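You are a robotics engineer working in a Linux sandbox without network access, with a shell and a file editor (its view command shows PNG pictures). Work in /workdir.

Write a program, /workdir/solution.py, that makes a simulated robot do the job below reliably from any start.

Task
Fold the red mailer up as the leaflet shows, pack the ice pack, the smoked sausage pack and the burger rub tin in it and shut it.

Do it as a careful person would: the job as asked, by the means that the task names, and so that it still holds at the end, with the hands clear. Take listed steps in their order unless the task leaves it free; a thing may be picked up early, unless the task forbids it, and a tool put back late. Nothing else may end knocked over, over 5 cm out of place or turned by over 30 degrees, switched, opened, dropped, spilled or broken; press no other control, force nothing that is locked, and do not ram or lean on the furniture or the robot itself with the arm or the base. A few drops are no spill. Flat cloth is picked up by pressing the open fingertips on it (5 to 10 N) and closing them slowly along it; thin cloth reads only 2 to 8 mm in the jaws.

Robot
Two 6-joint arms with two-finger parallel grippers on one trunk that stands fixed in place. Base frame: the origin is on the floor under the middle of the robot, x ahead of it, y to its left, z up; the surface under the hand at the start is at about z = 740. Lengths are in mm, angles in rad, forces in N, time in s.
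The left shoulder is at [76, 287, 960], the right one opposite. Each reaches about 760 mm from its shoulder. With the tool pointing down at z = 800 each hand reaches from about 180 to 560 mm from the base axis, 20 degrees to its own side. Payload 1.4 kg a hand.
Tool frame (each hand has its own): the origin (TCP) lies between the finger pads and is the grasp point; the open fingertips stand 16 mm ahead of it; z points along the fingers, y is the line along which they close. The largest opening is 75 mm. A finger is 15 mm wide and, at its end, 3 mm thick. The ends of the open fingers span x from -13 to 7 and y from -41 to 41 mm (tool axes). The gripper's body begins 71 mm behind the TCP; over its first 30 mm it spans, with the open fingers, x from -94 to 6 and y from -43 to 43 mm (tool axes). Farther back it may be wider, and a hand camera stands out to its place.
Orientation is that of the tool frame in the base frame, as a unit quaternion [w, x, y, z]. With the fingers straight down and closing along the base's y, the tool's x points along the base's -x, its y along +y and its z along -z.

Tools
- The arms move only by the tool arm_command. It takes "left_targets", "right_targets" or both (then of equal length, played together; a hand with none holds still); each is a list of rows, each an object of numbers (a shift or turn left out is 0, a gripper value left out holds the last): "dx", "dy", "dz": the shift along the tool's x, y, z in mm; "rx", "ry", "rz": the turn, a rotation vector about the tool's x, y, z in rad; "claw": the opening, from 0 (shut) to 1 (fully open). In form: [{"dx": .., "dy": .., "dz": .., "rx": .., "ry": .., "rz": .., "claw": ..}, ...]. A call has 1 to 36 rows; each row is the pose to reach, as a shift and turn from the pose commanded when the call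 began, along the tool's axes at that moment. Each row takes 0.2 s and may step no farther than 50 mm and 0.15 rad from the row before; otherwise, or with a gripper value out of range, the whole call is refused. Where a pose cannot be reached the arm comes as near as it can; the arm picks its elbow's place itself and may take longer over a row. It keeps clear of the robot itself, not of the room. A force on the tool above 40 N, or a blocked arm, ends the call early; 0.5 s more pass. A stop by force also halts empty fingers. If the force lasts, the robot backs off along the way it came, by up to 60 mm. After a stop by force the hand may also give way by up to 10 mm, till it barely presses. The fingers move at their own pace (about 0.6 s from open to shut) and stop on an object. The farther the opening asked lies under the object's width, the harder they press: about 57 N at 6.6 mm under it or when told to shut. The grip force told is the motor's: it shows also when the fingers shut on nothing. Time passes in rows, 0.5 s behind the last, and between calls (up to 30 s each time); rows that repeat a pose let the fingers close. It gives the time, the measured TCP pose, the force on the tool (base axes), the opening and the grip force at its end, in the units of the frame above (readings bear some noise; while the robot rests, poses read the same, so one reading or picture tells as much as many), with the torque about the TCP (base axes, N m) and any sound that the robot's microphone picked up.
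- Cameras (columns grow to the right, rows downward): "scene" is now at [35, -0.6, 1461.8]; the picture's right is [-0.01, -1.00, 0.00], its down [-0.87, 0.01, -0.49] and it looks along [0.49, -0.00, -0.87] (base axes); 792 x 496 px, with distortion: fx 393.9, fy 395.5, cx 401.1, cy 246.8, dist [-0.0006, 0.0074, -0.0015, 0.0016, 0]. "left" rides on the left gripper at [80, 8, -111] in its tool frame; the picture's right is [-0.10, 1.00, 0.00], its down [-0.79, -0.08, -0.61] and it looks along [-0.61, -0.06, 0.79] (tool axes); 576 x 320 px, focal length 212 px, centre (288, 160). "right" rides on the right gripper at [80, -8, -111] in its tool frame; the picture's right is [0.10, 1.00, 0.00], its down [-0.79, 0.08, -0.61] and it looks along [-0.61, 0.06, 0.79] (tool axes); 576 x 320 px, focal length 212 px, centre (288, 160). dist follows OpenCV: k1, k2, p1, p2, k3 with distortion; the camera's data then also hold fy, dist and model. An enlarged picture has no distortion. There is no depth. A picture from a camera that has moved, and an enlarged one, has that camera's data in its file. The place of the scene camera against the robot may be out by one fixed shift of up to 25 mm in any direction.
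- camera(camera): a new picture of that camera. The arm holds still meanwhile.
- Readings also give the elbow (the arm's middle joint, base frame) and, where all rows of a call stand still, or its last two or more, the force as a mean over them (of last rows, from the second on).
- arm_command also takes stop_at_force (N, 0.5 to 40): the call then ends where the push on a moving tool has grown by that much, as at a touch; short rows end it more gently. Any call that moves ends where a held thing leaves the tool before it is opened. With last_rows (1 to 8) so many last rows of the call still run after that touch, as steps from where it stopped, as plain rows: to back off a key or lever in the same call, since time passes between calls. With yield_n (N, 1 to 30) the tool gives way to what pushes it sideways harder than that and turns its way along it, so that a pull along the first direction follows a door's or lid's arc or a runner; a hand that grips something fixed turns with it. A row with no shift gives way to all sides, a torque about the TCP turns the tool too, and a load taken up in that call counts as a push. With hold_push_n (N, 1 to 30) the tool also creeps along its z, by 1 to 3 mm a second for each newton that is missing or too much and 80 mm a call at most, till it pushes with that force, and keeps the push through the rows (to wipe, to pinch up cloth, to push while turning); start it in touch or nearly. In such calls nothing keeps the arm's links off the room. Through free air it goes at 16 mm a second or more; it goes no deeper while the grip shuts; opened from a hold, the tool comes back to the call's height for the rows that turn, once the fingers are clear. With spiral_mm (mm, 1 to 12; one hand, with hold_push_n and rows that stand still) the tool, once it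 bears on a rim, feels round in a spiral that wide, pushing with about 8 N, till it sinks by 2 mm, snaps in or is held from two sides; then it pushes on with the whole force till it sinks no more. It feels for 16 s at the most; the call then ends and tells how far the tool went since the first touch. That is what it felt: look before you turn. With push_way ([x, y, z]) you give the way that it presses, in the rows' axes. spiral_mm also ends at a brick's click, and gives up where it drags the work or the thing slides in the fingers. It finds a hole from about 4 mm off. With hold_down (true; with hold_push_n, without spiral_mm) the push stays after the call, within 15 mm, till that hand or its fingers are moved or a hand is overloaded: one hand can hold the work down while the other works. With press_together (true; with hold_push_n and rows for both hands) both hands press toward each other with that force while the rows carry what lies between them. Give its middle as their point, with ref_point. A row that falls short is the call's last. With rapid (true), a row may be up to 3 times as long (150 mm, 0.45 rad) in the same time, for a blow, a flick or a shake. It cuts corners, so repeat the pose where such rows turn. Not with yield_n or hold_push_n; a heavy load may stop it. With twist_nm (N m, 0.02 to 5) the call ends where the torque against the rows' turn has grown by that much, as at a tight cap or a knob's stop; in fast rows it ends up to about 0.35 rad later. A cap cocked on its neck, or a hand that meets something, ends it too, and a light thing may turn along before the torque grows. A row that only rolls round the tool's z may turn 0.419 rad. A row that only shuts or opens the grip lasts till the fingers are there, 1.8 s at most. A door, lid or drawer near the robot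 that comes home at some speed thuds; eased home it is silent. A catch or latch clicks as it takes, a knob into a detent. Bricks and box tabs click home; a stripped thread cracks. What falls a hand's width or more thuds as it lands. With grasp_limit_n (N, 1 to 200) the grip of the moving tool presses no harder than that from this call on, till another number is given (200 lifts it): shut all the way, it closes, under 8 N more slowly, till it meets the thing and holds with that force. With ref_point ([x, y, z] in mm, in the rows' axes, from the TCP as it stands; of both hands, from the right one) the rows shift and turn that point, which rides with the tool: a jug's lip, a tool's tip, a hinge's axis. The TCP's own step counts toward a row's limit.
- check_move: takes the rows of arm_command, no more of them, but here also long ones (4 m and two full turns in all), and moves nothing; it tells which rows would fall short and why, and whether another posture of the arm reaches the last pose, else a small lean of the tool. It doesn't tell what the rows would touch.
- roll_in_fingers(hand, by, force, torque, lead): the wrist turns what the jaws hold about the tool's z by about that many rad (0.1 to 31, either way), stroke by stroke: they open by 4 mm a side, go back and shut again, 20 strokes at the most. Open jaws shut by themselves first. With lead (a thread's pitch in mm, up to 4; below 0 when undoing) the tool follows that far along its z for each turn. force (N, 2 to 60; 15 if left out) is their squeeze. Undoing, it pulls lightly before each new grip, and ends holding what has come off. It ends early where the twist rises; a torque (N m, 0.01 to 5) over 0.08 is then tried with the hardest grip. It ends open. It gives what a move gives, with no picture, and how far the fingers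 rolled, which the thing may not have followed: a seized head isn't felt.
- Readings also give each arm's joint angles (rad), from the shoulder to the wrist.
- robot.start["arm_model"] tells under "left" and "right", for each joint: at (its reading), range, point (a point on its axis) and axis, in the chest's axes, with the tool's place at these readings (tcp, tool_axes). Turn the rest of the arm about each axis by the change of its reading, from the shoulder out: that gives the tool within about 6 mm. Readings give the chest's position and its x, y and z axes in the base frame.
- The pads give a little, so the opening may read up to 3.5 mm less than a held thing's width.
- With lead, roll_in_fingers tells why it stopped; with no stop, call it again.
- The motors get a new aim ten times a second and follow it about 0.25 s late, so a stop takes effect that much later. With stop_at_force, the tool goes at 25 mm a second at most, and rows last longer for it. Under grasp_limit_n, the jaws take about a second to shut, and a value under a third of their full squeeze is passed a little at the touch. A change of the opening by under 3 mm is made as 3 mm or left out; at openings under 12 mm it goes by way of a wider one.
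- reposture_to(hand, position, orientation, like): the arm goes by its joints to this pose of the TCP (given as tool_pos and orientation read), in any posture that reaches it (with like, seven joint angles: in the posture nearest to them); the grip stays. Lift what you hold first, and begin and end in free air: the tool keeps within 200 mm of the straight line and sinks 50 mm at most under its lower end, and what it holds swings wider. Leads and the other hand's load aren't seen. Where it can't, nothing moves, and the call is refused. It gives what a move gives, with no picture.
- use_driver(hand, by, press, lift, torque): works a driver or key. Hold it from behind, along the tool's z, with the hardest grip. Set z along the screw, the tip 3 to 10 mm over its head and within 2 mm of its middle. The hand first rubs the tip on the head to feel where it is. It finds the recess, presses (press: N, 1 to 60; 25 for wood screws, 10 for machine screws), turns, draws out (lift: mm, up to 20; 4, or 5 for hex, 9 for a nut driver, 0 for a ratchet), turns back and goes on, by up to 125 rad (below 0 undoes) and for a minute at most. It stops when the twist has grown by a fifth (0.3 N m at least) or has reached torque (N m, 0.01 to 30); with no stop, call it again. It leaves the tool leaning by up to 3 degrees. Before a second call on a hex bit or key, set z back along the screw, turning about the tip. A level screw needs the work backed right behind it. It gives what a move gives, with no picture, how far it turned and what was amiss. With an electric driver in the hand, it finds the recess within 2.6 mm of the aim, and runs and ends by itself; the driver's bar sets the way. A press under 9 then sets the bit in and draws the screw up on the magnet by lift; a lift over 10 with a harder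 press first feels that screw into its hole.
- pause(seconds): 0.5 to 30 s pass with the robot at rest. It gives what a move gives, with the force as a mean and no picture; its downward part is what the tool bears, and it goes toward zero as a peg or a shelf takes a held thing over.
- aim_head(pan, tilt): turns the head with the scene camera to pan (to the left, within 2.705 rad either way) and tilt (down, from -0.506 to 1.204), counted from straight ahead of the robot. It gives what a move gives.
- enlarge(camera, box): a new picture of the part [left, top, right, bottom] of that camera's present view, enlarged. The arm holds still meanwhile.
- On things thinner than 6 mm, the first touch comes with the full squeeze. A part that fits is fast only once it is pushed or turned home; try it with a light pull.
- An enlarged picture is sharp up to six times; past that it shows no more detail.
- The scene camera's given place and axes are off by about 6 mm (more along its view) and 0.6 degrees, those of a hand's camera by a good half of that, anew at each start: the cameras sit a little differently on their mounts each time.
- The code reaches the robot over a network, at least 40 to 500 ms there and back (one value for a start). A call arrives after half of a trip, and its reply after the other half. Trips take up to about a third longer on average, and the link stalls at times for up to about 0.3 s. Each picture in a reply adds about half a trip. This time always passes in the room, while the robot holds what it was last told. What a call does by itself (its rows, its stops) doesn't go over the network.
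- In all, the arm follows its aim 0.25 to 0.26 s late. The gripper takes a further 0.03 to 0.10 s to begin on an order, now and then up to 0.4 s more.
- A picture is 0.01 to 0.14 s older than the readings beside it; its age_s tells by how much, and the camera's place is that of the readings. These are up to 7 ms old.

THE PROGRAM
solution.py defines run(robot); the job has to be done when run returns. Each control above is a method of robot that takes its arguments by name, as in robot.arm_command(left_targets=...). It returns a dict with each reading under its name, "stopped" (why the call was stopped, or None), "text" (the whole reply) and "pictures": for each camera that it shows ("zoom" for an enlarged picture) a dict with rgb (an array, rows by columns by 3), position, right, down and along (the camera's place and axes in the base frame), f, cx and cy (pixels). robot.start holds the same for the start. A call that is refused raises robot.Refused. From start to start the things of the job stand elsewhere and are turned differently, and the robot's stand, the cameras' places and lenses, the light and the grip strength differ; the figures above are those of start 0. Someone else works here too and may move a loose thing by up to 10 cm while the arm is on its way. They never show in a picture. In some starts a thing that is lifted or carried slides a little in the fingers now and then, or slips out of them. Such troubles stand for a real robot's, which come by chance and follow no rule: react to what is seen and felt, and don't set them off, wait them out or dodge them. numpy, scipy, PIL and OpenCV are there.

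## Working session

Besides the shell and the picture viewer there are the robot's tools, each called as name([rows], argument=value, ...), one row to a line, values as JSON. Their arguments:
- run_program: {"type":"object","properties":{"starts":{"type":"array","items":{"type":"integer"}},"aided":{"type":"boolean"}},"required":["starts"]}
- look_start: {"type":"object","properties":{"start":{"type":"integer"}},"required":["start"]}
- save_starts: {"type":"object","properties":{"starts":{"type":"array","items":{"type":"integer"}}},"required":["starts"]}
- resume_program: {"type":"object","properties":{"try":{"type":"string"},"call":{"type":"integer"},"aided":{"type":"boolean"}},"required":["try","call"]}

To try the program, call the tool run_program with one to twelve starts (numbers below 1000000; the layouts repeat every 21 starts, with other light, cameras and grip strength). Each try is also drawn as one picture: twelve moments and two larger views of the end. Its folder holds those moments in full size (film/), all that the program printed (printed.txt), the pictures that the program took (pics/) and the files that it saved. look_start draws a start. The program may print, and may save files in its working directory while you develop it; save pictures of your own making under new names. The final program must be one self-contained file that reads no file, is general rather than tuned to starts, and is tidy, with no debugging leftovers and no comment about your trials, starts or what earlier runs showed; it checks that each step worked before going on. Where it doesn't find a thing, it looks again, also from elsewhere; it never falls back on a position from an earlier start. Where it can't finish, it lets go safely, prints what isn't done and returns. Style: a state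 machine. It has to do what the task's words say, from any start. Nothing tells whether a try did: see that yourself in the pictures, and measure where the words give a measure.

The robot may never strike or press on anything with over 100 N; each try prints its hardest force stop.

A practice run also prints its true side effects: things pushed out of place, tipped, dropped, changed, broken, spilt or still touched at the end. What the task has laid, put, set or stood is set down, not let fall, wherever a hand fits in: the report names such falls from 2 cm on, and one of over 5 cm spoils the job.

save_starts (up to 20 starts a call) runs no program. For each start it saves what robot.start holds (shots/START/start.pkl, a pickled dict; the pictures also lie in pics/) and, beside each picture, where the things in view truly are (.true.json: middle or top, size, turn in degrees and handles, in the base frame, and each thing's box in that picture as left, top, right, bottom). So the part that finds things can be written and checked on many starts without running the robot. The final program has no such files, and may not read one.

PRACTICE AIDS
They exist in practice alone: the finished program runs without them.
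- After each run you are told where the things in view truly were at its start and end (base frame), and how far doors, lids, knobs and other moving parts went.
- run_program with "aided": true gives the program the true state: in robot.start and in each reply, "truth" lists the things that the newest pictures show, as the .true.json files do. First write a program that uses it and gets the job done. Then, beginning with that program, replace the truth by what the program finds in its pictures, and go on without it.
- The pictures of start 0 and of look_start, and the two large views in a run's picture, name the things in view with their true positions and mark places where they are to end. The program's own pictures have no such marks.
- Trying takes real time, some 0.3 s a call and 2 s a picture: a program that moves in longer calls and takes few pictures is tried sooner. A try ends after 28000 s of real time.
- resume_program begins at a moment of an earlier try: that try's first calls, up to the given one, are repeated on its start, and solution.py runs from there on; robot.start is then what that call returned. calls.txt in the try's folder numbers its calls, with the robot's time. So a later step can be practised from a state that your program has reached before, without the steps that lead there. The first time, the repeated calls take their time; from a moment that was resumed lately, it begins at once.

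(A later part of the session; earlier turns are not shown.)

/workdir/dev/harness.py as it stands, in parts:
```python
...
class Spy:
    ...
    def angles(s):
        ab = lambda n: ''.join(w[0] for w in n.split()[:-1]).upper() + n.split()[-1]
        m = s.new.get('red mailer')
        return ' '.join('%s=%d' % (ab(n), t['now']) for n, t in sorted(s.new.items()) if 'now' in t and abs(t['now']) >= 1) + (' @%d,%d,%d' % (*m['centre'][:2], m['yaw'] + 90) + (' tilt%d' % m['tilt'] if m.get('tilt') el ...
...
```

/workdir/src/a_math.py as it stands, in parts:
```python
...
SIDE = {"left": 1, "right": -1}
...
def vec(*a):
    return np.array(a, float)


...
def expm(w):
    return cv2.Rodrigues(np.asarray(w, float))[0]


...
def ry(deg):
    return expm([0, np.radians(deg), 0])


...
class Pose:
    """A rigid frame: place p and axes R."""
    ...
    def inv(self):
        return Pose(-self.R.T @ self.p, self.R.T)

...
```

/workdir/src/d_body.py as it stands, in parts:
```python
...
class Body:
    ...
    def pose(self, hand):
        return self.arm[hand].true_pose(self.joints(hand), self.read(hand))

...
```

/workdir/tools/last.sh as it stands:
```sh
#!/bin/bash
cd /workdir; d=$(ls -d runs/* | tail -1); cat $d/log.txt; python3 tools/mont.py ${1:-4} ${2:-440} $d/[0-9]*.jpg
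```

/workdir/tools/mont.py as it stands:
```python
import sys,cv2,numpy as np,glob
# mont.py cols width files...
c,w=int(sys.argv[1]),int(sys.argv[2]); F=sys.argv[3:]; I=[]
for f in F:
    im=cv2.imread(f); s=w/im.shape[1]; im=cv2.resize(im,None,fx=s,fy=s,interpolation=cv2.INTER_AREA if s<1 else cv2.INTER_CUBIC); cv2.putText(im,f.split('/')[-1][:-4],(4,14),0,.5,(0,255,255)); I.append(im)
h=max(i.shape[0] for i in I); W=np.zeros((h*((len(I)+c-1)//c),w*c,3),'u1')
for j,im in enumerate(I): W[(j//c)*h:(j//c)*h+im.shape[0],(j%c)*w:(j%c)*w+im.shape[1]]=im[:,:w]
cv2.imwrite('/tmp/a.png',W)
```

resume_program(try="runs/042_start5", call=269, aided=true)

```text
start 5: the program ran to its end; ended at 407 s after 43 calls; force stops 0; side effects: order box front is still touched; picture: runs/043_start5/film.png
truly, at the start (base frame, mm): red mailer middle [392.0, 21.0, 741.0], turned -81.0 degrees; ice pack middle [523.0, -243.0, 749.0], turned 84.0 degrees; red mailer inside top [396.0, 22.0, 743.0], turned -81.0 degrees; smoked sausage pack middle [309.0, 390.0, 749.0], turned 0.0 degrees; burger rub tin middle [394.0, -354.0, 749.0], turned -58.0 degrees; red mailer right front ear middle [317.0, -128.0, 741.0], turned to -0.0 degrees (shut 90.0, open 0.0); red mailer right wall top middle [422.0, -156.0, 741.0], turned to 0.0 degrees (shut 90.0, open 0.0); red mailer right inner wall middle [428.0, -192.0, 741.0], turned to 0.0 degrees (shut 90.0, open 0.0); red mailer right outer wall middle [416.0, -119.0, 741.0], turned to 0.0 degrees (shut 90.0, open 0.0); red mailer left front ear middle [272.0, 138.0, 741.0], turned to -0.0 degrees (shut 90.0, open 0.0); red mailer left outer wall middle [369.0, 162.0, 741.0], turned to 0.0 degrees (shut 90.0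, open 0.0); red mailer left wall top middle [363.0, 199.0, 741.0], turned to 0.0 degrees (shut 90.0, open 0.0); red mailer right back ear middle [513.0, -96.0, 741.0], turned to 0.0 degrees (shut 90.0, open 0.0); red mailer front wall middle [293.0, 5.0, 741.0], turned to 0.0 degrees (shut 90.0, open 0.0); red mailer left inner wall middle [357.0, 235.0, 741.0], turned to 0.0 degrees (shut 90.0, open 0.0); red mailer left back ear middle [468.0, 171.0, 741.0], turned to 0.0 degrees (shut 90.0, open 0.0)
truly, at the end (base frame, mm): red mailer middle [394.0, 26.0, 742.0], turned -87.0 degrees; ice pack middle [523.0, -243.0, 749.0], turned 84.0 degrees; red mailer inside top [398.0, 26.0, 743.0], turned -87.0 degrees; smoked sausage pack middle [309.0, 390.0, 749.0], turned 0.0 degrees; burger rub tin middle [394.0, -354.0, 749.0], turned -58.0 degrees; red mailer left wall top middle [388.0, 131.0, 810.0], turned to 84.2 degrees (shut 90.0, open 0.0); red mailer front wall middle [326.0, 23.0, 776.0], turned to 88.7 degrees (shut 90.0, open 0.0); red mailer right front ear middle [333.0, -112.0, 775.0], turned to -1.0 degrees (shut 90.0, open 0.0); red mailer left inner wall middle [389.0, 127.0, 777.0], turned to 95.1 degrees (shut 90.0, open 0.0); red mailer left outer wall middle [388.0, 134.0, 776.0], turned to 89.6 degrees (shut 90.0, open 0.0); red mailer left front ear middle [351.0, 129.0, 775.0], turned to 89.6 degrees (shut 90.0, open 0.0); red mailer right outer wall middle [401.0, -117.0, 742.0], turned to 0.4 degrees (shut 90.0, open 0.0); red mailer right wall top middle [402.0, -154.0, 743.0], turned to -0.0 degrees (shut 90.0, open 0.0); red mailer left back ear middle [486.0, 165.0, 742.0], turned to 0.2 degrees (shut 90.0, open 0.0); red mailer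 right inner wall middle [404.0, -191.0, 743.0], turned to -0.0 degrees (shut 90.0, open 0.0); red mailer right back ear middle [499.0, -104.0, 742.0], turned to 0.4 degrees (shut 90.0, open 0.0)
truly, parts that move: red mailer right front ear turns from 90 (shut) to 0 (open) degrees: -0 at the start, -1 to -0 on the way, -1 at the end; red mailer right wall top turns from 90 (shut) to 0 (open) degrees: 0 at the start, 0 to 0 on the way, -0 at the end; red mailer right inner wall turns from 90 (shut) to 0 (open) degrees: 0 at the start, 0 to 0 on the way, -0 at the end; red mailer right outer wall turns from 90 (shut) to 0 (open) degrees: 0 at the start, 0 to 0.4 on the way, 0.4 at the end; red mailer left front ear turns from 90 (shut) to 0 (open) degrees: -0 at the start, -0 to 90.2 on the way, 89.6 at the end; red mailer left outer wall turns from 90 (shut) to 0 (open) degrees: 0 at the start, 0 to 90.5 on the way, 89.6 at the end; red mailer left wall top turns from 90 (shut) to 0 (open) degrees: 0 at the start, -0.9 to 84.2 on the way, 84.2 at the end; red mailer right back ear turns from 90 (shut) to 0 (open) degrees: 0 at the start, 0 to 0.4 on the way, 0.4 at the end
```

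```bash
cd /workdir; tools/last.sh 3 570
```

```text
273 up tip [  8.4 112.3  51.3] goal [ 10. 112.  52.] F [ 0.8  0.7 -0.5] w 75/0 | Fwall=89 LFear=89 LIwall=82 LOwall=84 LWtop=30 RFear=-1 @386,29,5
275 up tip [ 10.7 120.6  45.6] goal [ 10. 123.  43.] F [-0.9  0.8  0.9] w 48/1 | Fwall=89 LFear=89 LIwall=82 LOwall=87 LWtop=30 RFear=-1 @387,28,4
277 roll tip [ 10.1 115.   48.5] goal [ 10. 113.  50.] F [-2.2  2.  -0.1] w 48/1 | Fwall=89 LFear=88 LIwall=82 LOwall=78 LWtop=30 RFear=-1 @387,28,4
279 roll tip [ 10.4 114.3  50.7] goal [ 10. 113.  50.] F [-0.5  2.3  0.4] w 48/0 | Fwall=89 LFear=88 LIwall=90 LOwall=79 LWtop=32 RFear=-1 @387,28,4
281 roll tip [ 10.8 113.5  51.3] goal [ 10. 113.  50.] F [-1.1  2.1  0.2] w 48/0 | Fwall=89 LFear=89 LIwall=95 LOwall=83 LWtop=33 RFear=-1 @387,28,4
283 low tip [13.8 95.3 30.8] goal [ 10.  104.7  25. ] F [-0.2 -1.7  0.8] w 48/1 | Fwall=89 LFear=89 LIwall=111 LOwall=87 LWtop=35 RFear=-1 @387,28,4
285 squeeze tip [13.8 95.4 30.3] goal [ 10.  104.7  25. ] F [ 0.4 -0.9  1.4] w 30/0 | Fwall=89 LFear=89 LIwall=117 LOwall=88 LWtop=37 RFear=-1 @387,29,5
287 squeeze tip [12.6 99.3 28.5] goal [ 10.  104.7  25. ] F [-1.6 -0.1  1.4] w 20/0 | Fwall=89 LFear=89 LIwall=124 LOwall=90 LWtop=41 RFear=-1 @386,28,5
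  STOP 289 stopped in row 2 (left hand): the held thing left the tool; the commanded pose is now the measured one
289 squeeze tip [ 12.2 101.4  28. ] goal [ 12.2 101.4  28. ] F [ 0.5  0.8 -0.2] w 13/6 | Fwall=89 LFear=90 LIwall=126 LOwall=90 LWtop=47 RFear=-1 @386,28,5
291 squeeze tip [ 12.2 101.9  28. ] goal [ 12.2 101.4  28. ] F [ 1.2  0.1 -0.4] w 11/6 | Fwall=89 LFear=90 LIwall=124 LOwall=90 LWtop=52 RFear=-1 @386,28,5
== checkpoint 10 call 291 t 385.9
294 tilt tip [18.1 99.9 23.1] goal [ 25.  104.7  25. ] F [-2.2 -1.3  1.9] w 10/3 | Fwall=89 LFear=90 LIwall=122 LOwall=90 LWtop=55 RFear=-1 @392,26,3
296 press tip [20.8 99.2 20.6] goal [ 25.  104.7  17. ] F [-3.1  1.   4.8] w 10/3 | Fwall=89 LFear=90 LIwall=121 LOwall=90 LWtop=56 RFear=-1 @393,25,3
298 press tip [23.5 99.3 17.3] goal [ 25.  104.7  12. ] F [-1.9 -0.7  5.2] w 10/3 | Fwall=89 LFear=90 LIwall=121 LOwall=90 LWtop=56 RFear=-1 @393,25,3
300 press tip [24.2 99.4 14.6] goal [ 25.  104.7   8. ] F [-1.4  0.8  7.9] w 10/2 | Fwall=89 LFear=90 LIwall=120 LOwall=90 LWtop=58 RFear=-1 @393,25,3
  STOP 302 stopped in row 1 (left hand): the held thing left the tool; the commanded pose is now the measured one
302 press tip [24.2 98.9 15.1] goal [24.2 98.9 15.1] F [-0.7  0.7  0.5] w 10/2 | Fwall=89 LFear=90 LIwall=120 LOwall=90 LWtop=58 RFear=-1 @393,25,3
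304 press tip [ 24.7 102.6  11.8] goal [ 25.  104.7   5. ] F [-5.9 -0.9 24.3] w 10/0 | Fwall=88 LFear=89 LIwall=105 LOwall=89 LWtop=74 RFear=-1 @393,25,3
  TEXT 306 ['heard: click, click']
306 press tip [ 20.7 106.9   5.7] goal [ 25.  104.7   5. ] F [-4.7  0.4 31.7] w 10/1 | Fwall=88 LFear=89 LIwall=98 LOwall=89 LWtop=81 RFear=-1 @394,25,3
307 press tip [ 20.7 106.9   5.7] goal [ 25.  104.7   5. ] F [-4.7  0.4 31.7] w 10/1 | Fwall=88 LFear=89 LIwall=98 LOwall=89 LWtop=81 RFear=-1 @394,25,3
309 open tip [28.9 99.6 16.5] goal [ 29.5 104.7  19. ] F [-0.8 -0.8 -1. ] w 45/0 | Fwall=88 LFear=89 LIwall=95 LOwall=89 LWtop=84 RFear=-1 @394,26,3
312 see Fwall=88 LFear=89 LIwall=95 LOwall=89 LWtop=84 RFear=-1 @394,26,3
== checkpoint 11 call 312 t 406.3
```

```bash
cd /workdir
cat dev/coll.py
cat > src/c_mailer.py <<'E'


# ---------------------------------------------------------------- the mailer
# Mailer frame: origin in the middle of the floor, on the table; U to the lid, V to the left.

U, V, UP = np.eye(3)
CARD = 2.8


class Panel:
    """A flat piece of the blank that hangs on its parent by a crease."""

    def __init__(self, parent, hinge, out, outline):
        self.parent, self.hinge, self.out = parent, vec(*hinge, CARD / 2), out
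        self.axis = np.cross(out, UP)
        self.outline = np.array([(u, v, CARD / 2) for u, v in outline], float)

    def turned(self, angle):
        R = expm(self.axis * np.radians(angle))
        return Pose(self.hinge - R @ self.hinge, R)


def make_panels():
    def both_sides(half):
        return half + [(u, -v) for u, v in half[::-1] if v]

    panels = {
        "floor": Panel(None, (0, 0), U, both_sides([(-66.5, 108.2), (66.5, 108.2)])),
        "front": Panel("floor", (-66.5, 0), -U, both_sides([(-123.5, 0), (-127, 8), (-134.1, 11), (-134.1, 105), (-66.5, 105)])),
        "back": Panel("floor", (66.5, 0), U, both_sides([(66.5, 105), (134.9, 105)])),
        "lid": Panel("back", (134.9, 0), U, both_sides([(134.9, 97.5), (264.2, 97.5)])),
        "tuck": Panel("lid", (264.2, 0), U, both_sides([(264.2, 92.1), (303.7, 92.1), (312.1, 90.4), (319.3, 85.6),
                                                        (324, 78.4), (325.7, 70)]))}
    ear = [(70, 105), (70, 163), (74.5, 167.2), (116.7, 167.2), (130, 142), (132.7, 105)]
    wing = [(137.8, 97.5), (139.5, 107.5), (146, 120), (159.5, 134.3), (174, 145.5), (192, 155.8), (236.8, 155.8),
            (256.6, 97.5)]
    for hand, s in SIDE.items():
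        for name, parent, outline in (
                ("front ear", "front", [(-u, v) for u, v in ear]),
                ("back ear", "back", ear),
                ("outer", "floor", [(-67.9, 108.2), (-67.9, 176.2), (67.9, 176.2), (67.9, 108.2)]),
                ("top", hand + " outer", [(-66, 176.2), (-66, 183.1), (66, 183.1), (66, 176.2)]),
                ("inner", hand + " top", [(-63.5, 183.1), (-60.4, 248.8), (60.4, 248.8), (63.5, 183.1)]),
                ("wing", "lid", wing)):
            panels[hand + " " + name] = Panel(parent, (0, s * outline[0][1]), s * V, [(u, s * v) for u, v in outline])
    return panels


PANELS = make_panels()


def panel_pose(name, angles):
    """Takes points of the flat blank to where that panel holds them, with the creases at these angles."""
    panel = PANELS[name]
    own = panel.turned(angles.get(name, 0.0))
    return own if panel.parent is None else panel_pose(panel.parent, angles) * own
E
cat > dev/chk.py <<'E'
# clearance of the hand against the folded blank (box frame)
def _hand_cloud(w):
    P=[];N=[]
    def add(n,p): P.append(p); N.extend([n]*len(p))
    g=lambda *a: np.stack(np.meshgrid(*a,indexing='ij'),-1).reshape(-1,len(a))
    for sy,nm in((1,'+'),(-1,'-')):
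        for z in np.arange(16,-61,-3.):
            x0=np.interp(-z,[-16,35,50,60],[-6,-55,-95,-95]); th=np.interp(-z,[-16,12,55],[3,7,24]); xs=np.r_[np.arange(x0,6,3.),6]
            add(('tip' if z>8 else 'fin')+nm,np.array([(x_,sy*(w/2+t),z) for x_ in xs for t in (0,th/2,th)]))
    add('plate',g(np.linspace(-95,6,20),np.linspace(-43,43,17),[-60,-67,-74,-81,-88]))
    a=np.linspace(0,6.28,24)
    add('motor',np.array([(-45+32*np.cos(t),32*np.sin(t),z) for t in a for z in np.arange(-88,-235,-7.)]))
    add('cam',g(np.linspace(68,98,5),np.linspace(-22,22,6),np.linspace(-131,-101,5))); add('cam',g(np.linspace(-10,70,12),[-10,10],[-124,-110]))
    return np.vstack(P),np.array(N)
_HC={}
def clear(pose,w,angles,skip=(),near=25):
    """pose in the box frame -> {panel: (distance, part)}"""
    k=round(w)
    if k not in _HC: _HC[k]=_hand_cloud(k)
    P,N=_HC[k]; W=pose(P); out={}
    i=W[:,2].argmin(); out['table']=(W[i,2],N[i])
    for n,pn in PANELS.items():
        if n in skip: continue
        pp=panel_pose(n,angles)
        if abs(pp.R[2,2]-1)<1e-3 and pp.p[2]<1: continue
        L=pp.inv()(W); m=np.abs(L[:,2]-1.4)<near+2
        if not m.any(): continue
        L=L[m]; A=pn.outline[:,:2]; B=np.roll(A,-1,0); d=B-A; r=L[:,None,:2]-A
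        t=np.clip((r*d).sum(2)/((d*d).sum(1)+1e-9),0,1); e=np.linalg.norm(r-t[...,None]*d,axis=2).min(1)
        cross=((A[:,1]>L[:,None,1])!=(B[:,1]>L[:,None,1]))&(L[:,None,0]<A[:,0]+(L[:,None,1]-A[:,1])*d[:,0]/(d[:,1]+1e-12)); ins=cross.sum(1)%2==1
        h=np.abs(L[:,2]-1.4); D=np.where(ins,h,np.hypot(e,h))-1.4
        D=np.where(ins&(h<2.6)&(np.char.find(N[m],'tip')<0),-e,D)
        i=D.argmin()
        if D[i]<near: out[n]=(D[i],N[m][i])
    return out
def short(n): return ''.join(w[0].upper() for w in n.split()[:-1])+n.split()[-1]
def show(c,near=15): return ' '.join('%s=%d(%s)'%(short(n),d,p) for n,(d,p) in sorted(c.items(),key=lambda t:t[1][0]) if d<near)
E
```

```text
# capsule model of the robot (offline design aid)
def segdist(A,B):
    """A (n,2,3), B (m,2,3) -> (n,m)"""
    p=A[:,None,0]; d1=A[:,None,1]-p; q=B[None,:,0]; d2=B[None,:,1]-q; r=p-q
    a=(d1*d1).sum(-1)+1e-9; e=(d2*d2).sum(-1)+1e-9; f=(d2*r).sum(-1); c=(d1*r).sum(-1); b=(d1*d2).sum(-1)
    s=np.clip((b*f-c*e)/(a*e-b*b+1e-6),0,1); t=np.clip((b*s+f)/e,0,1); s=np.clip((b*t-c)/a,0,1)
    return np.linalg.norm(r+d1*s[...,None]-d2*t[...,None],axis=-1)
NAMES=['upper','fore','wrist','j5','motor','plateA','plateB','cam','stalk','fing+','fing-','back+','back-']
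def caps(arm,q,w):
    T,ax,P=arm.chain(q); y=w*37.5
    j5=P[4]+ax[4]*((T([-45,0,-170])-P[4])@ax[4])
    C=[(P[1],P[2]),(P[2],P[3]),(P[3],P[4]),(j5,j5+ax[4]*55)]
    C+=[T(np.array(s,float)) for s in [((-45,0,-100),(-45,0,-170)),((-80,-30,-75),(-80,30,-75)),((-10,-30,-75),(-10,30,-75)),((83,0,-116),(83,0,-116)),((0,0,-117),(70,0,-117)),
       ((0,y+2,10),(-5,y+12,-55)),((0,-y-2,10),(-5,-y-12,-55)),((0,y+2,10),(-80,y+12,-55)),((0,-y-2,10),(-80,-y-12,-55))]]
    return np.array(C)
```

```bash
cd /workdir; ls; ls src dev tools; wc -l src/* dev/*.py
```

```text
__pycache__
dev
pics
runs
shots
solution.py
src
start0
tools
dev:
base.py
bot0.py
chk.py
coll.py
dry.py
e1.py
e10.py
e11.py
e12.py
e13.py
e2.py
e3.py
e4.py
e5.py
e6.py
e7.py
e8.py
e9.py
flat.py
harness.py
mk12.py
n.py
off.py
q0.py
q12.py
q5.py
s1.py
s2.py
s3.py
s4.py
s5.py
s6.py
s7.py
s8.py
scan.py
x.py

src:
a_math.py
b_arm.py
c_mailer.py
c_view.py
d_body.py

tools:
last.sh
mk.sh
mont.py
   87 src/a_math.py
  121 src/b_arm.py
   56 src/c_mailer.py
  166 src/c_view.py
  128 src/d_body.py
   38 dev/base.py
   22 dev/bot0.py
   37 dev/chk.py
   15 dev/coll.py
   51 dev/dry.py
   45 dev/e1.py
   12 dev/e10.py
   11 dev/e11.py
   21 dev/e12.py
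   26 dev/e13.py
   21 dev/e2.py
   29 dev/e3.py
    4 dev/e4.py
   35 dev/e5.py
   21 dev/e6.py
   17 dev/e7.py
   21 dev/e8.py
   29 dev/e9.py
   42 dev/flat.py
   27 dev/harness.py
   21 dev/mk12.py
    1 dev/n.py
    6 dev/off.py
   16 dev/q0.py
   16 dev/q12.py
   16 dev/q5.py
   55 dev/s1.py
   68 dev/s2.py
   88 dev/s3.py
  132 dev/s4.py
   28 dev/s5.py
   43 dev/s6.py
   15 dev/s7.py
   22 dev/s8.py
   10 dev/scan.py
   48 dev/x.py
 1667 total
```

```bash
cd /workdir; cat src/a_math.py src/b_arm.py src/c_mailer.py src/d_body.py
```

```text
from copy import copy

import cv2
import numpy as np
from scipy.ndimage import gaussian_filter, map_coordinates
from scipy.spatial.transform import Rotation

TABLE = 740.0                 # height of the work top
HANDS = ("left", "right")
SIDE = {"left": 1, "right": -1}
DOWN = np.diag([-1.0, 1.0, -1.0])


# ---------------------------------------------------------------- rotations

def vec(*a):
    return np.array(a, float)


def unit(v):
    v = np.asarray(v, float)
    return v / np.linalg.norm(v)


def expm(w):
    return cv2.Rodrigues(np.asarray(w, float))[0]


def logm(R):
    return Rotation.from_matrix(R).as_rotvec()


def rx(deg):
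    return expm([np.radians(deg), 0, 0])


def ry(deg):
    return expm([0, np.radians(deg), 0])


def rz(deg):
    return expm([0, 0, np.radians(deg)])


def sind(deg):
    return np.sin(np.radians(deg))


def cosd(deg):
    return np.cos(np.radians(deg))


def wrap(deg, period=360.0):
    return (deg + period / 2) % period - period / 2


def quat_matrix(q):
    return Rotation.from_quat([q[1], q[2], q[3], q[0]]).as_matrix()


class Pose:
    """A rigid frame: place p and axes R."""

    def __init__(self, p, R):
        self.p, self.R = np.asarray(p, float), np.asarray(R, float)

    def __mul__(self, other):
        return Pose(self.p + self.R @ other.p, self.R @ other.R)

    def __call__(self, points):
        return np.asarray(points, float) @ self.R.T + self.p

    def inv(self):
        return Pose(-self.R.T @ self.p, self.R.T)

    def shifted(self, *d):
        return Pose(self.p + np.ravel(d), self.R)

    def moved(self, x):
        """Shifted by x[:3] and turned by x[3:] about its own origin, in the outer axes."""
        return Pose(self.p + x[:3], expm(x[3:]) @ self.R)

    def minus(self, other):
        return np.r_[self.p - other.p, logm(self.R @ other.R.T)]

    def yaw(self):
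        return np.degrees(np.arctan2(self.R[1, 0], self.R[0, 0]))


# ---------------------------------------------------------------- arm model

JOINTS = [0, 1, 3, 4, 5, 6]
MID_POSTURE = vec(0.5, 0.9, 1.3, 0.7, 1.57, 0.0)


class OutOfReach(Exception):
    pass


class Arm:
    """Kinematics of one arm, and a model of how far it lies from its readings."""

    # spread of the error terms: joint offsets, joint gains, sag, camera mount, base shift
    SPREAD = np.r_[np.radians([2, 4, 4, 4, 3, 3]), np.radians([2, 1.5, 1.5, 1, 1, 1]),
                   np.radians([0.3, 0.4, 0.6, 0.6]), [3, 3, 3], np.radians([0.4] * 3), [18, 18, 3]]
    PLAY = np.radians([0.15, 0.12, 0.15, 0.25, 0.3, 0.3])
    STIFFNESS = vec(80, 80, 80, 10, 10, 10) * 1000      # N mm for each rad

    def __init__(self, name, start):
        model, chest = start["arm_model"][name], np.array(start["chest position"])
        self.name = name
        self.q0 = np.array(model["at"])[JOINTS]
        self.limits = np.array(model["range"])[JOINTS]
        self.points = np.array(model["point"])[JOINTS] + chest
        self.axes = np.array([unit(a) for a in np.array(model["axis"])[JOINTS]])
        self.tool0 = Pose(np.array(model["tcp"]) + chest,
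                          Rotation.from_matrix(np.array(model["tool_axes"]).T).as_matrix())
        self.base = self.points[0]
        self.terms = np.zeros(len(self.SPREAD))
        self.sightings = []
        self.tip_sightings = []

    def chain(self, q):
        R, t, axes, points = np.eye(3), np.zeros(3), [], []
        for axis, point, turn in zip(self.axes, self.points, q - self.q0):
            axes.append(R @ axis)
            points.append(R @ point + t)
            r = expm(axis * turn)
            t, R = t + R @ (point - r @ point), R @ r
        return Pose(t, R) * self.tool0, np.array(axes), np.array(points)

    def fk(self, q):
        return self.chain(q)[0]

    def jacobian(self, q, at=None):
        tool, axes, points = self.chain(q)
        at = tool.p if at is None else at
        return tool, np.vstack([np.cross(axes, at - points).T, axes.T])

    def ik(self, goal, q=MID_POSTURE, limited=True):
        """Joint angles for a pose, and how far (mm) they miss it."""
        q, weight = np.array(q, float), vec(1, 1, 1, 200, 200, 200)
        for _ in range(60):
            tool, J = self.jacobian(q)
            miss = np.r_[goal.p - tool.p, cv2.Rodrigues(goal.R @ tool.R.T)[0].ravel()] * weight
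            if np.linalg.norm(miss) < 0.05:
                break
            J = J * weight[:, None]
            step = np.linalg.solve(J.T @ J + 25 * np.eye(6), J.T @ miss)
            q += step * min(1.0, 0.4 / np.abs(step).max())
            if limited:
                q = np.clip(q, self.limits[:, 0], self.limits[:, 1])
        return q, np.linalg.norm(miss)

    def features(self, q):
        """The joints' errors are features(q) @ terms[:16]."""
        tool, axes, points = self.chain(q)
        masses = [(1.0, (points[1] + points[2]) / 2, 2), (1.0, (points[2] + points[3]) / 2, 3),
                  (0.4, points[4], 4), (0.4, points[5], 5), (0.6, tool([-35, 0, -85]), 6)]
        load = [sum(0.0098 * m * (axes[j][1] * (c - points[j])[0] - axes[j][0] * (c - points[j])[1])
                    for m, c, last in masses if j < last) for j in range(6)]
        return np.hstack([np.eye(6), np.diag(q - MID_POSTURE), np.diag(load)[:, 1:5]])

    def true_pose(self, q, read):
        """Where the tool really is, given the joint angles and the pose that it reads."""
        real = self.fk(q + self.features(q) @ self.terms[:16])
        return (real * self.fk(q).inv() * read).shifted(self.terms[22:25])

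    def aim(self, goal, q, wrench):
        """The pose to command, with its joint angles, so that the tool gets to goal and pushes with wrench."""
        real, miss = self.ik(goal.shifted(-self.terms[22:25]), q, limited=False)
        if miss > 3:
            raise OutOfReach("the %s arm is too short" % self.name)
        q = real.copy()
        for _ in range(2):
            q = real - self.features(q) @ self.terms[:16]
        q += wrench @ self.jacobian(real)[1] / self.STIFFNESS
        return self.fk(q), q

    def true_mount(self, mount):
        return mount.moved(self.terms[16:22])

    def calibrate(self):
        """Fit the error terms to the camera poses and the fingertips that were seen."""
        for round_ in range(5):
            A, b = np.diag(self.SPREAD ** -2.0), -self.terms / self.SPREAD ** 2
            for q, read, mount, seen, spread in self.sightings:
                tool, F = self.true_pose(q, read), self.features(q)
                camera = tool * self.true_mount(mount)
                J = self.jacobian(q + F @ self.terms[:16], camera.p - self.terms[22:25])[1]
                H = np.hstack([J @ F, np.kron(np.eye(2), tool.R), np.eye(6)[:, :3]])
                W = np.linalg.inv(spread + (J * self.PLAY ** 2) @ J.T)
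                miss = seen.minus(camera)
                if round_ > 1:
                    W = W / (1 + miss @ W @ miss / 15)
                A, b = A + H.T @ W @ H, b + H.T @ W @ miss
            for lens, mount, tips, pixels in self.tip_sightings:
                def project(x):
                    return lens.at(mount.moved(x)).project(tips).ravel()
                H = np.zeros((pixels.size, len(b)))
                H[:, 16:22] = slopes(project, self.terms[16:22], [0.1] * 3 + [1e-3] * 3)
                A, b = A + H.T @ H / 0.5, b + H.T @ (pixels.ravel() - project(self.terms[16:22])) / 0.5
            self.terms = self.terms + np.linalg.solve(A, b)


def slopes(f, x, steps):
    base = f(x)
    return np.stack([(f(x + h * e) - base) / h for h, e in zip(steps, np.eye(len(x)))], 1)


# ---------------------------------------------------------------- the mailer
# Mailer frame: origin in the middle of the floor, on the table; U to the lid, V to the left.

U, V, UP = np.eye(3)
CARD = 2.8


class Panel:
    """A flat piece of the blank that hangs on its parent by a crease."""

    def __init__(self, parent, hinge, out, outline):
        self.parent, self.hinge, self.out = parent, vec(*hinge, CARD / 2), out
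        self.axis = np.cross(out, UP)
        self.outline = np.array([(u, v, CARD / 2) for u, v in outline], float)

    def turned(self, angle):
        R = expm(self.axis * np.radians(angle))
        return Pose(self.hinge - R @ self.hinge, R)


def make_panels():
    def both_sides(half):
        return half + [(u, -v) for u, v in half[::-1] if v]

    panels = {
        "floor": Panel(None, (0, 0), U, both_sides([(-66.5, 108.2), (66.5, 108.2)])),
        "front": Panel("floor", (-66.5, 0), -U, both_sides([(-123.5, 0), (-127, 8), (-134.1, 11), (-134.1, 105), (-66.5, 105)])),
        "back": Panel("floor", (66.5, 0), U, both_sides([(66.5, 105), (134.9, 105)])),
        "lid": Panel("back", (134.9, 0), U, both_sides([(134.9, 97.5), (264.2, 97.5)])),
        "tuck": Panel("lid", (264.2, 0), U, both_sides([(264.2, 92.1), (303.7, 92.1), (312.1, 90.4), (319.3, 85.6),
                                                        (324, 78.4), (325.7, 70)]))}
    ear = [(70, 105), (70, 163), (74.5, 167.2), (116.7, 167.2), (130, 142), (132.7, 105)]
    wing = [(137.8, 97.5), (139.5, 107.5), (146, 120), (159.5, 134.3), (174, 145.5), (192, 155.8), (236.8, 155.8),
            (256.6, 97.5)]
    for hand, s in SIDE.items():
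        for name, parent, outline in (
                ("front ear", "front", [(-u, v) for u, v in ear]),
                ("back ear", "back", ear),
                ("outer", "floor", [(-67.9, 108.2), (-67.9, 176.2), (67.9, 176.2), (67.9, 108.2)]),
                ("top", hand + " outer", [(-66, 176.2), (-66, 183.1), (66, 183.1), (66, 176.2)]),
                ("inner", hand + " top", [(-63.5, 183.1), (-60.4, 248.8), (60.4, 248.8), (63.5, 183.1)]),
                ("wing", "lid", wing)):
            panels[hand + " " + name] = Panel(parent, (0, s * outline[0][1]), s * V, [(u, s * v) for u, v in outline])
    return panels


PANELS = make_panels()


def panel_pose(name, angles):
    """Takes points of the flat blank to where that panel holds them, with the creases at these angles."""
    panel = PANELS[name]
    own = panel.turned(angles.get(name, 0.0))
    return own if panel.parent is None else panel_pose(panel.parent, angles) * own


# ---------------------------------------------------------------- moving and looking

class Goal:
    """A pose of the tool, its opening in mm, and the force with which its point `at` pushes there."""

    def __init__(self, pose, width=None, force=(0, 0, 0), at=(0, 0, 0)):
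        self.pose, self.width = pose, width
        self.wrench = np.r_[force, np.cross(pose.R @ at, force)].astype(float)


class Body:
    """The robot, moved by the tools' true poses."""

    def __init__(self, robot):
        self.robot = robot
        self.reading = robot.start
        self.arm = {h: Arm(h, robot.start) for h in HANDS}
        self.command = {h: self.read(h) for h in HANDS}
        self.posture = {h: self.joints(h) for h in HANDS}
        self.goal = {h: Goal(self.pose(h), self.width(h)) for h in HANDS}
        self.head_turn, self.head_shift = np.eye(3), np.zeros(3)

    def read(self, hand):
        return Pose(self.reading[hand + "_tool_pos"], quat_matrix(self.reading[hand + "_orientation"]))

    def joints(self, hand):
        return np.array(self.reading[hand + "_joint angles"])[JOINTS]

    def pose(self, hand):
        return self.arm[hand].true_pose(self.joints(hand), self.read(hand))

    def width(self, hand):
        return self.reading[hand + "_grip_width"]

    def recalibrate(self, hand):
        arm = self.arm[hand]
        arm.calibrate()
        self.goal[hand].pose = arm.true_pose(self.posture[hand], self.command[hand])

    def move(self, step=30.0, rest=0, **paths):
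        """Lead the hands through their goals (or poses), together, by at most step mm a row."""
        options = {k: paths.pop(k) for k in list(paths) if k not in HANDS}
        paths = {h: p if isinstance(p, list) else [p] for h, p in paths.items()}
        rows, now, q = {h: [] for h in paths}, dict(self.goal), dict(self.posture)
        for leg in range(max(map(len, paths.values()))):
            ends = {h: p[min(leg, len(p) - 1)] for h, p in paths.items()}
            ends = {h: copy(e) if isinstance(e, Goal) else Goal(e) for h, e in ends.items()}
            ways = {h: ends[h].pose.minus(now[h].pose) for h in paths}
            count = max(max(np.linalg.norm(w[:3]) / step, np.linalg.norm(w[3:]) / min(0.12, step / 100),
                            np.linalg.norm(ends[h].wrench[:3] - now[h].wrench[:3]) / 5) for h, w in ways.items())
            count = max(1, int(np.ceil(count)))
            for h, end in ends.items():
                if end.width is None:
                    end.width = now[h].width
                for t in np.arange(1, count + 1) / count:
                    between = Goal(now[h].pose.moved(ways[h] * t), now[h].width + (end.width - now[h].width) * t)
                    between.wrench = now[h].wrench + (end.wrench - now[h].wrench) * t
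                    aim, q[h] = self.arm[h].aim(between.pose, q[h], between.wrench)
                    rows[h].append((aim, q[h], between))
                now[h] = end
        rows = {h: r + r[-1:] * rest for h, r in self.refined(rows).items()}
        total = len(next(iter(rows.values())))
        return all(self.send({h: r[first:first + 36] for h, r in rows.items()}, options) for first in range(0, total, 36))

    def refined(self, rows):
        """The rows, with more of them wherever a step would be too long for the robot."""
        last, fine = dict(self.command), {h: [] for h in rows}
        for together in zip(*rows.values()):
            ways = {h: row[0].minus(last[h]) for h, row in zip(rows, together)}
            count = int(max(max(np.linalg.norm(w[:3]) / 48, np.linalg.norm(w[3:]) / 0.145) for w in ways.values())) + 1
            for h, (aim, q, goal) in zip(rows, together):
                fine[h] += [(last[h].moved(ways[h] * k / count), q, goal) for k in range(1, count + 1)]
                last[h] = aim
        return fine

    def send(self, rows, options):
        targets = {}
        for h, poses in rows.items():
            targets[h + "_targets"] = []
            for pose, _, goal in poses:
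                local = self.command[h].inv() * pose
                row = dict(zip(("dx", "dy", "dz", "rx", "ry", "rz"), map(float, np.r_[local.p, logm(local.R)])))
                targets[h + "_targets"].append(dict(row, claw=float(np.clip(goal.width / 75, 0, 1))))
        verdict = self.robot.check_move(**targets)["text"]
        if "short" in verdict:
            raise OutOfReach(verdict)
        self.reading = self.robot.arm_command(**targets, **options)
        short = self.reading["stopped"] or "out of reach" in self.reading["text"]
        for h, poses in rows.items():
            self.command[h], self.posture[h], self.goal[h] = poses[-1]
            if short:
                self.command[h], self.posture[h] = self.read(h), self.joints(h)
                self.goal[h] = Goal(self.pose(h), self.goal[h].width)
        return not short

    def settle(self, **goals):
        """Take out what the joints' friction leaves between the free hands and their goals."""
        for _ in range(3):
            misses = {h: g.minus(self.pose(h)) for h, g in goals.items()}
            misses = {h: m for h, m in misses.items() if np.linalg.norm(m[:3]) > 1.5}
            if not misses:
                return
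            self.move(**{h: self.goal[h].pose.shifted(np.clip(0.7 * m[:3], -6, 6)) for h, m in misses.items()})

    def scene(self, around=None):
        """A picture of the scene camera, enlarged on the given points if any."""
        if around is None:
            picture = self.robot.camera(camera="scene")["pictures"]["scene"]
        else:
            pixels = self.whole.project(np.asarray(around, float))
            size = np.array(self.whole.rgb.shape[1::-1])
            low, high = np.clip(pixels.min(0) - 8, 0, size - 40), np.clip(pixels.max(0) + 8, 40, size)
            picture = self.robot.enlarge(camera="scene", box=[int(v) for v in np.r_[low, high]])["pictures"]["zoom"]
        view = View.of(picture)
        view.pose = Pose(view.pose.p + self.head_shift, view.pose.R @ self.head_turn)
        if around is None:
            self.whole = view
        return view

    def hand_view(self, hand):
        """A picture of a hand's camera, at the camera's true pose."""
        view = View.of(self.robot.camera(camera=hand)["pictures"][hand])
        mount = self.read(hand).inv() * view.pose
        view = view.at(self.pose(hand) * self.arm[hand].true_mount(mount))
        view.mount = mount
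        return view
```

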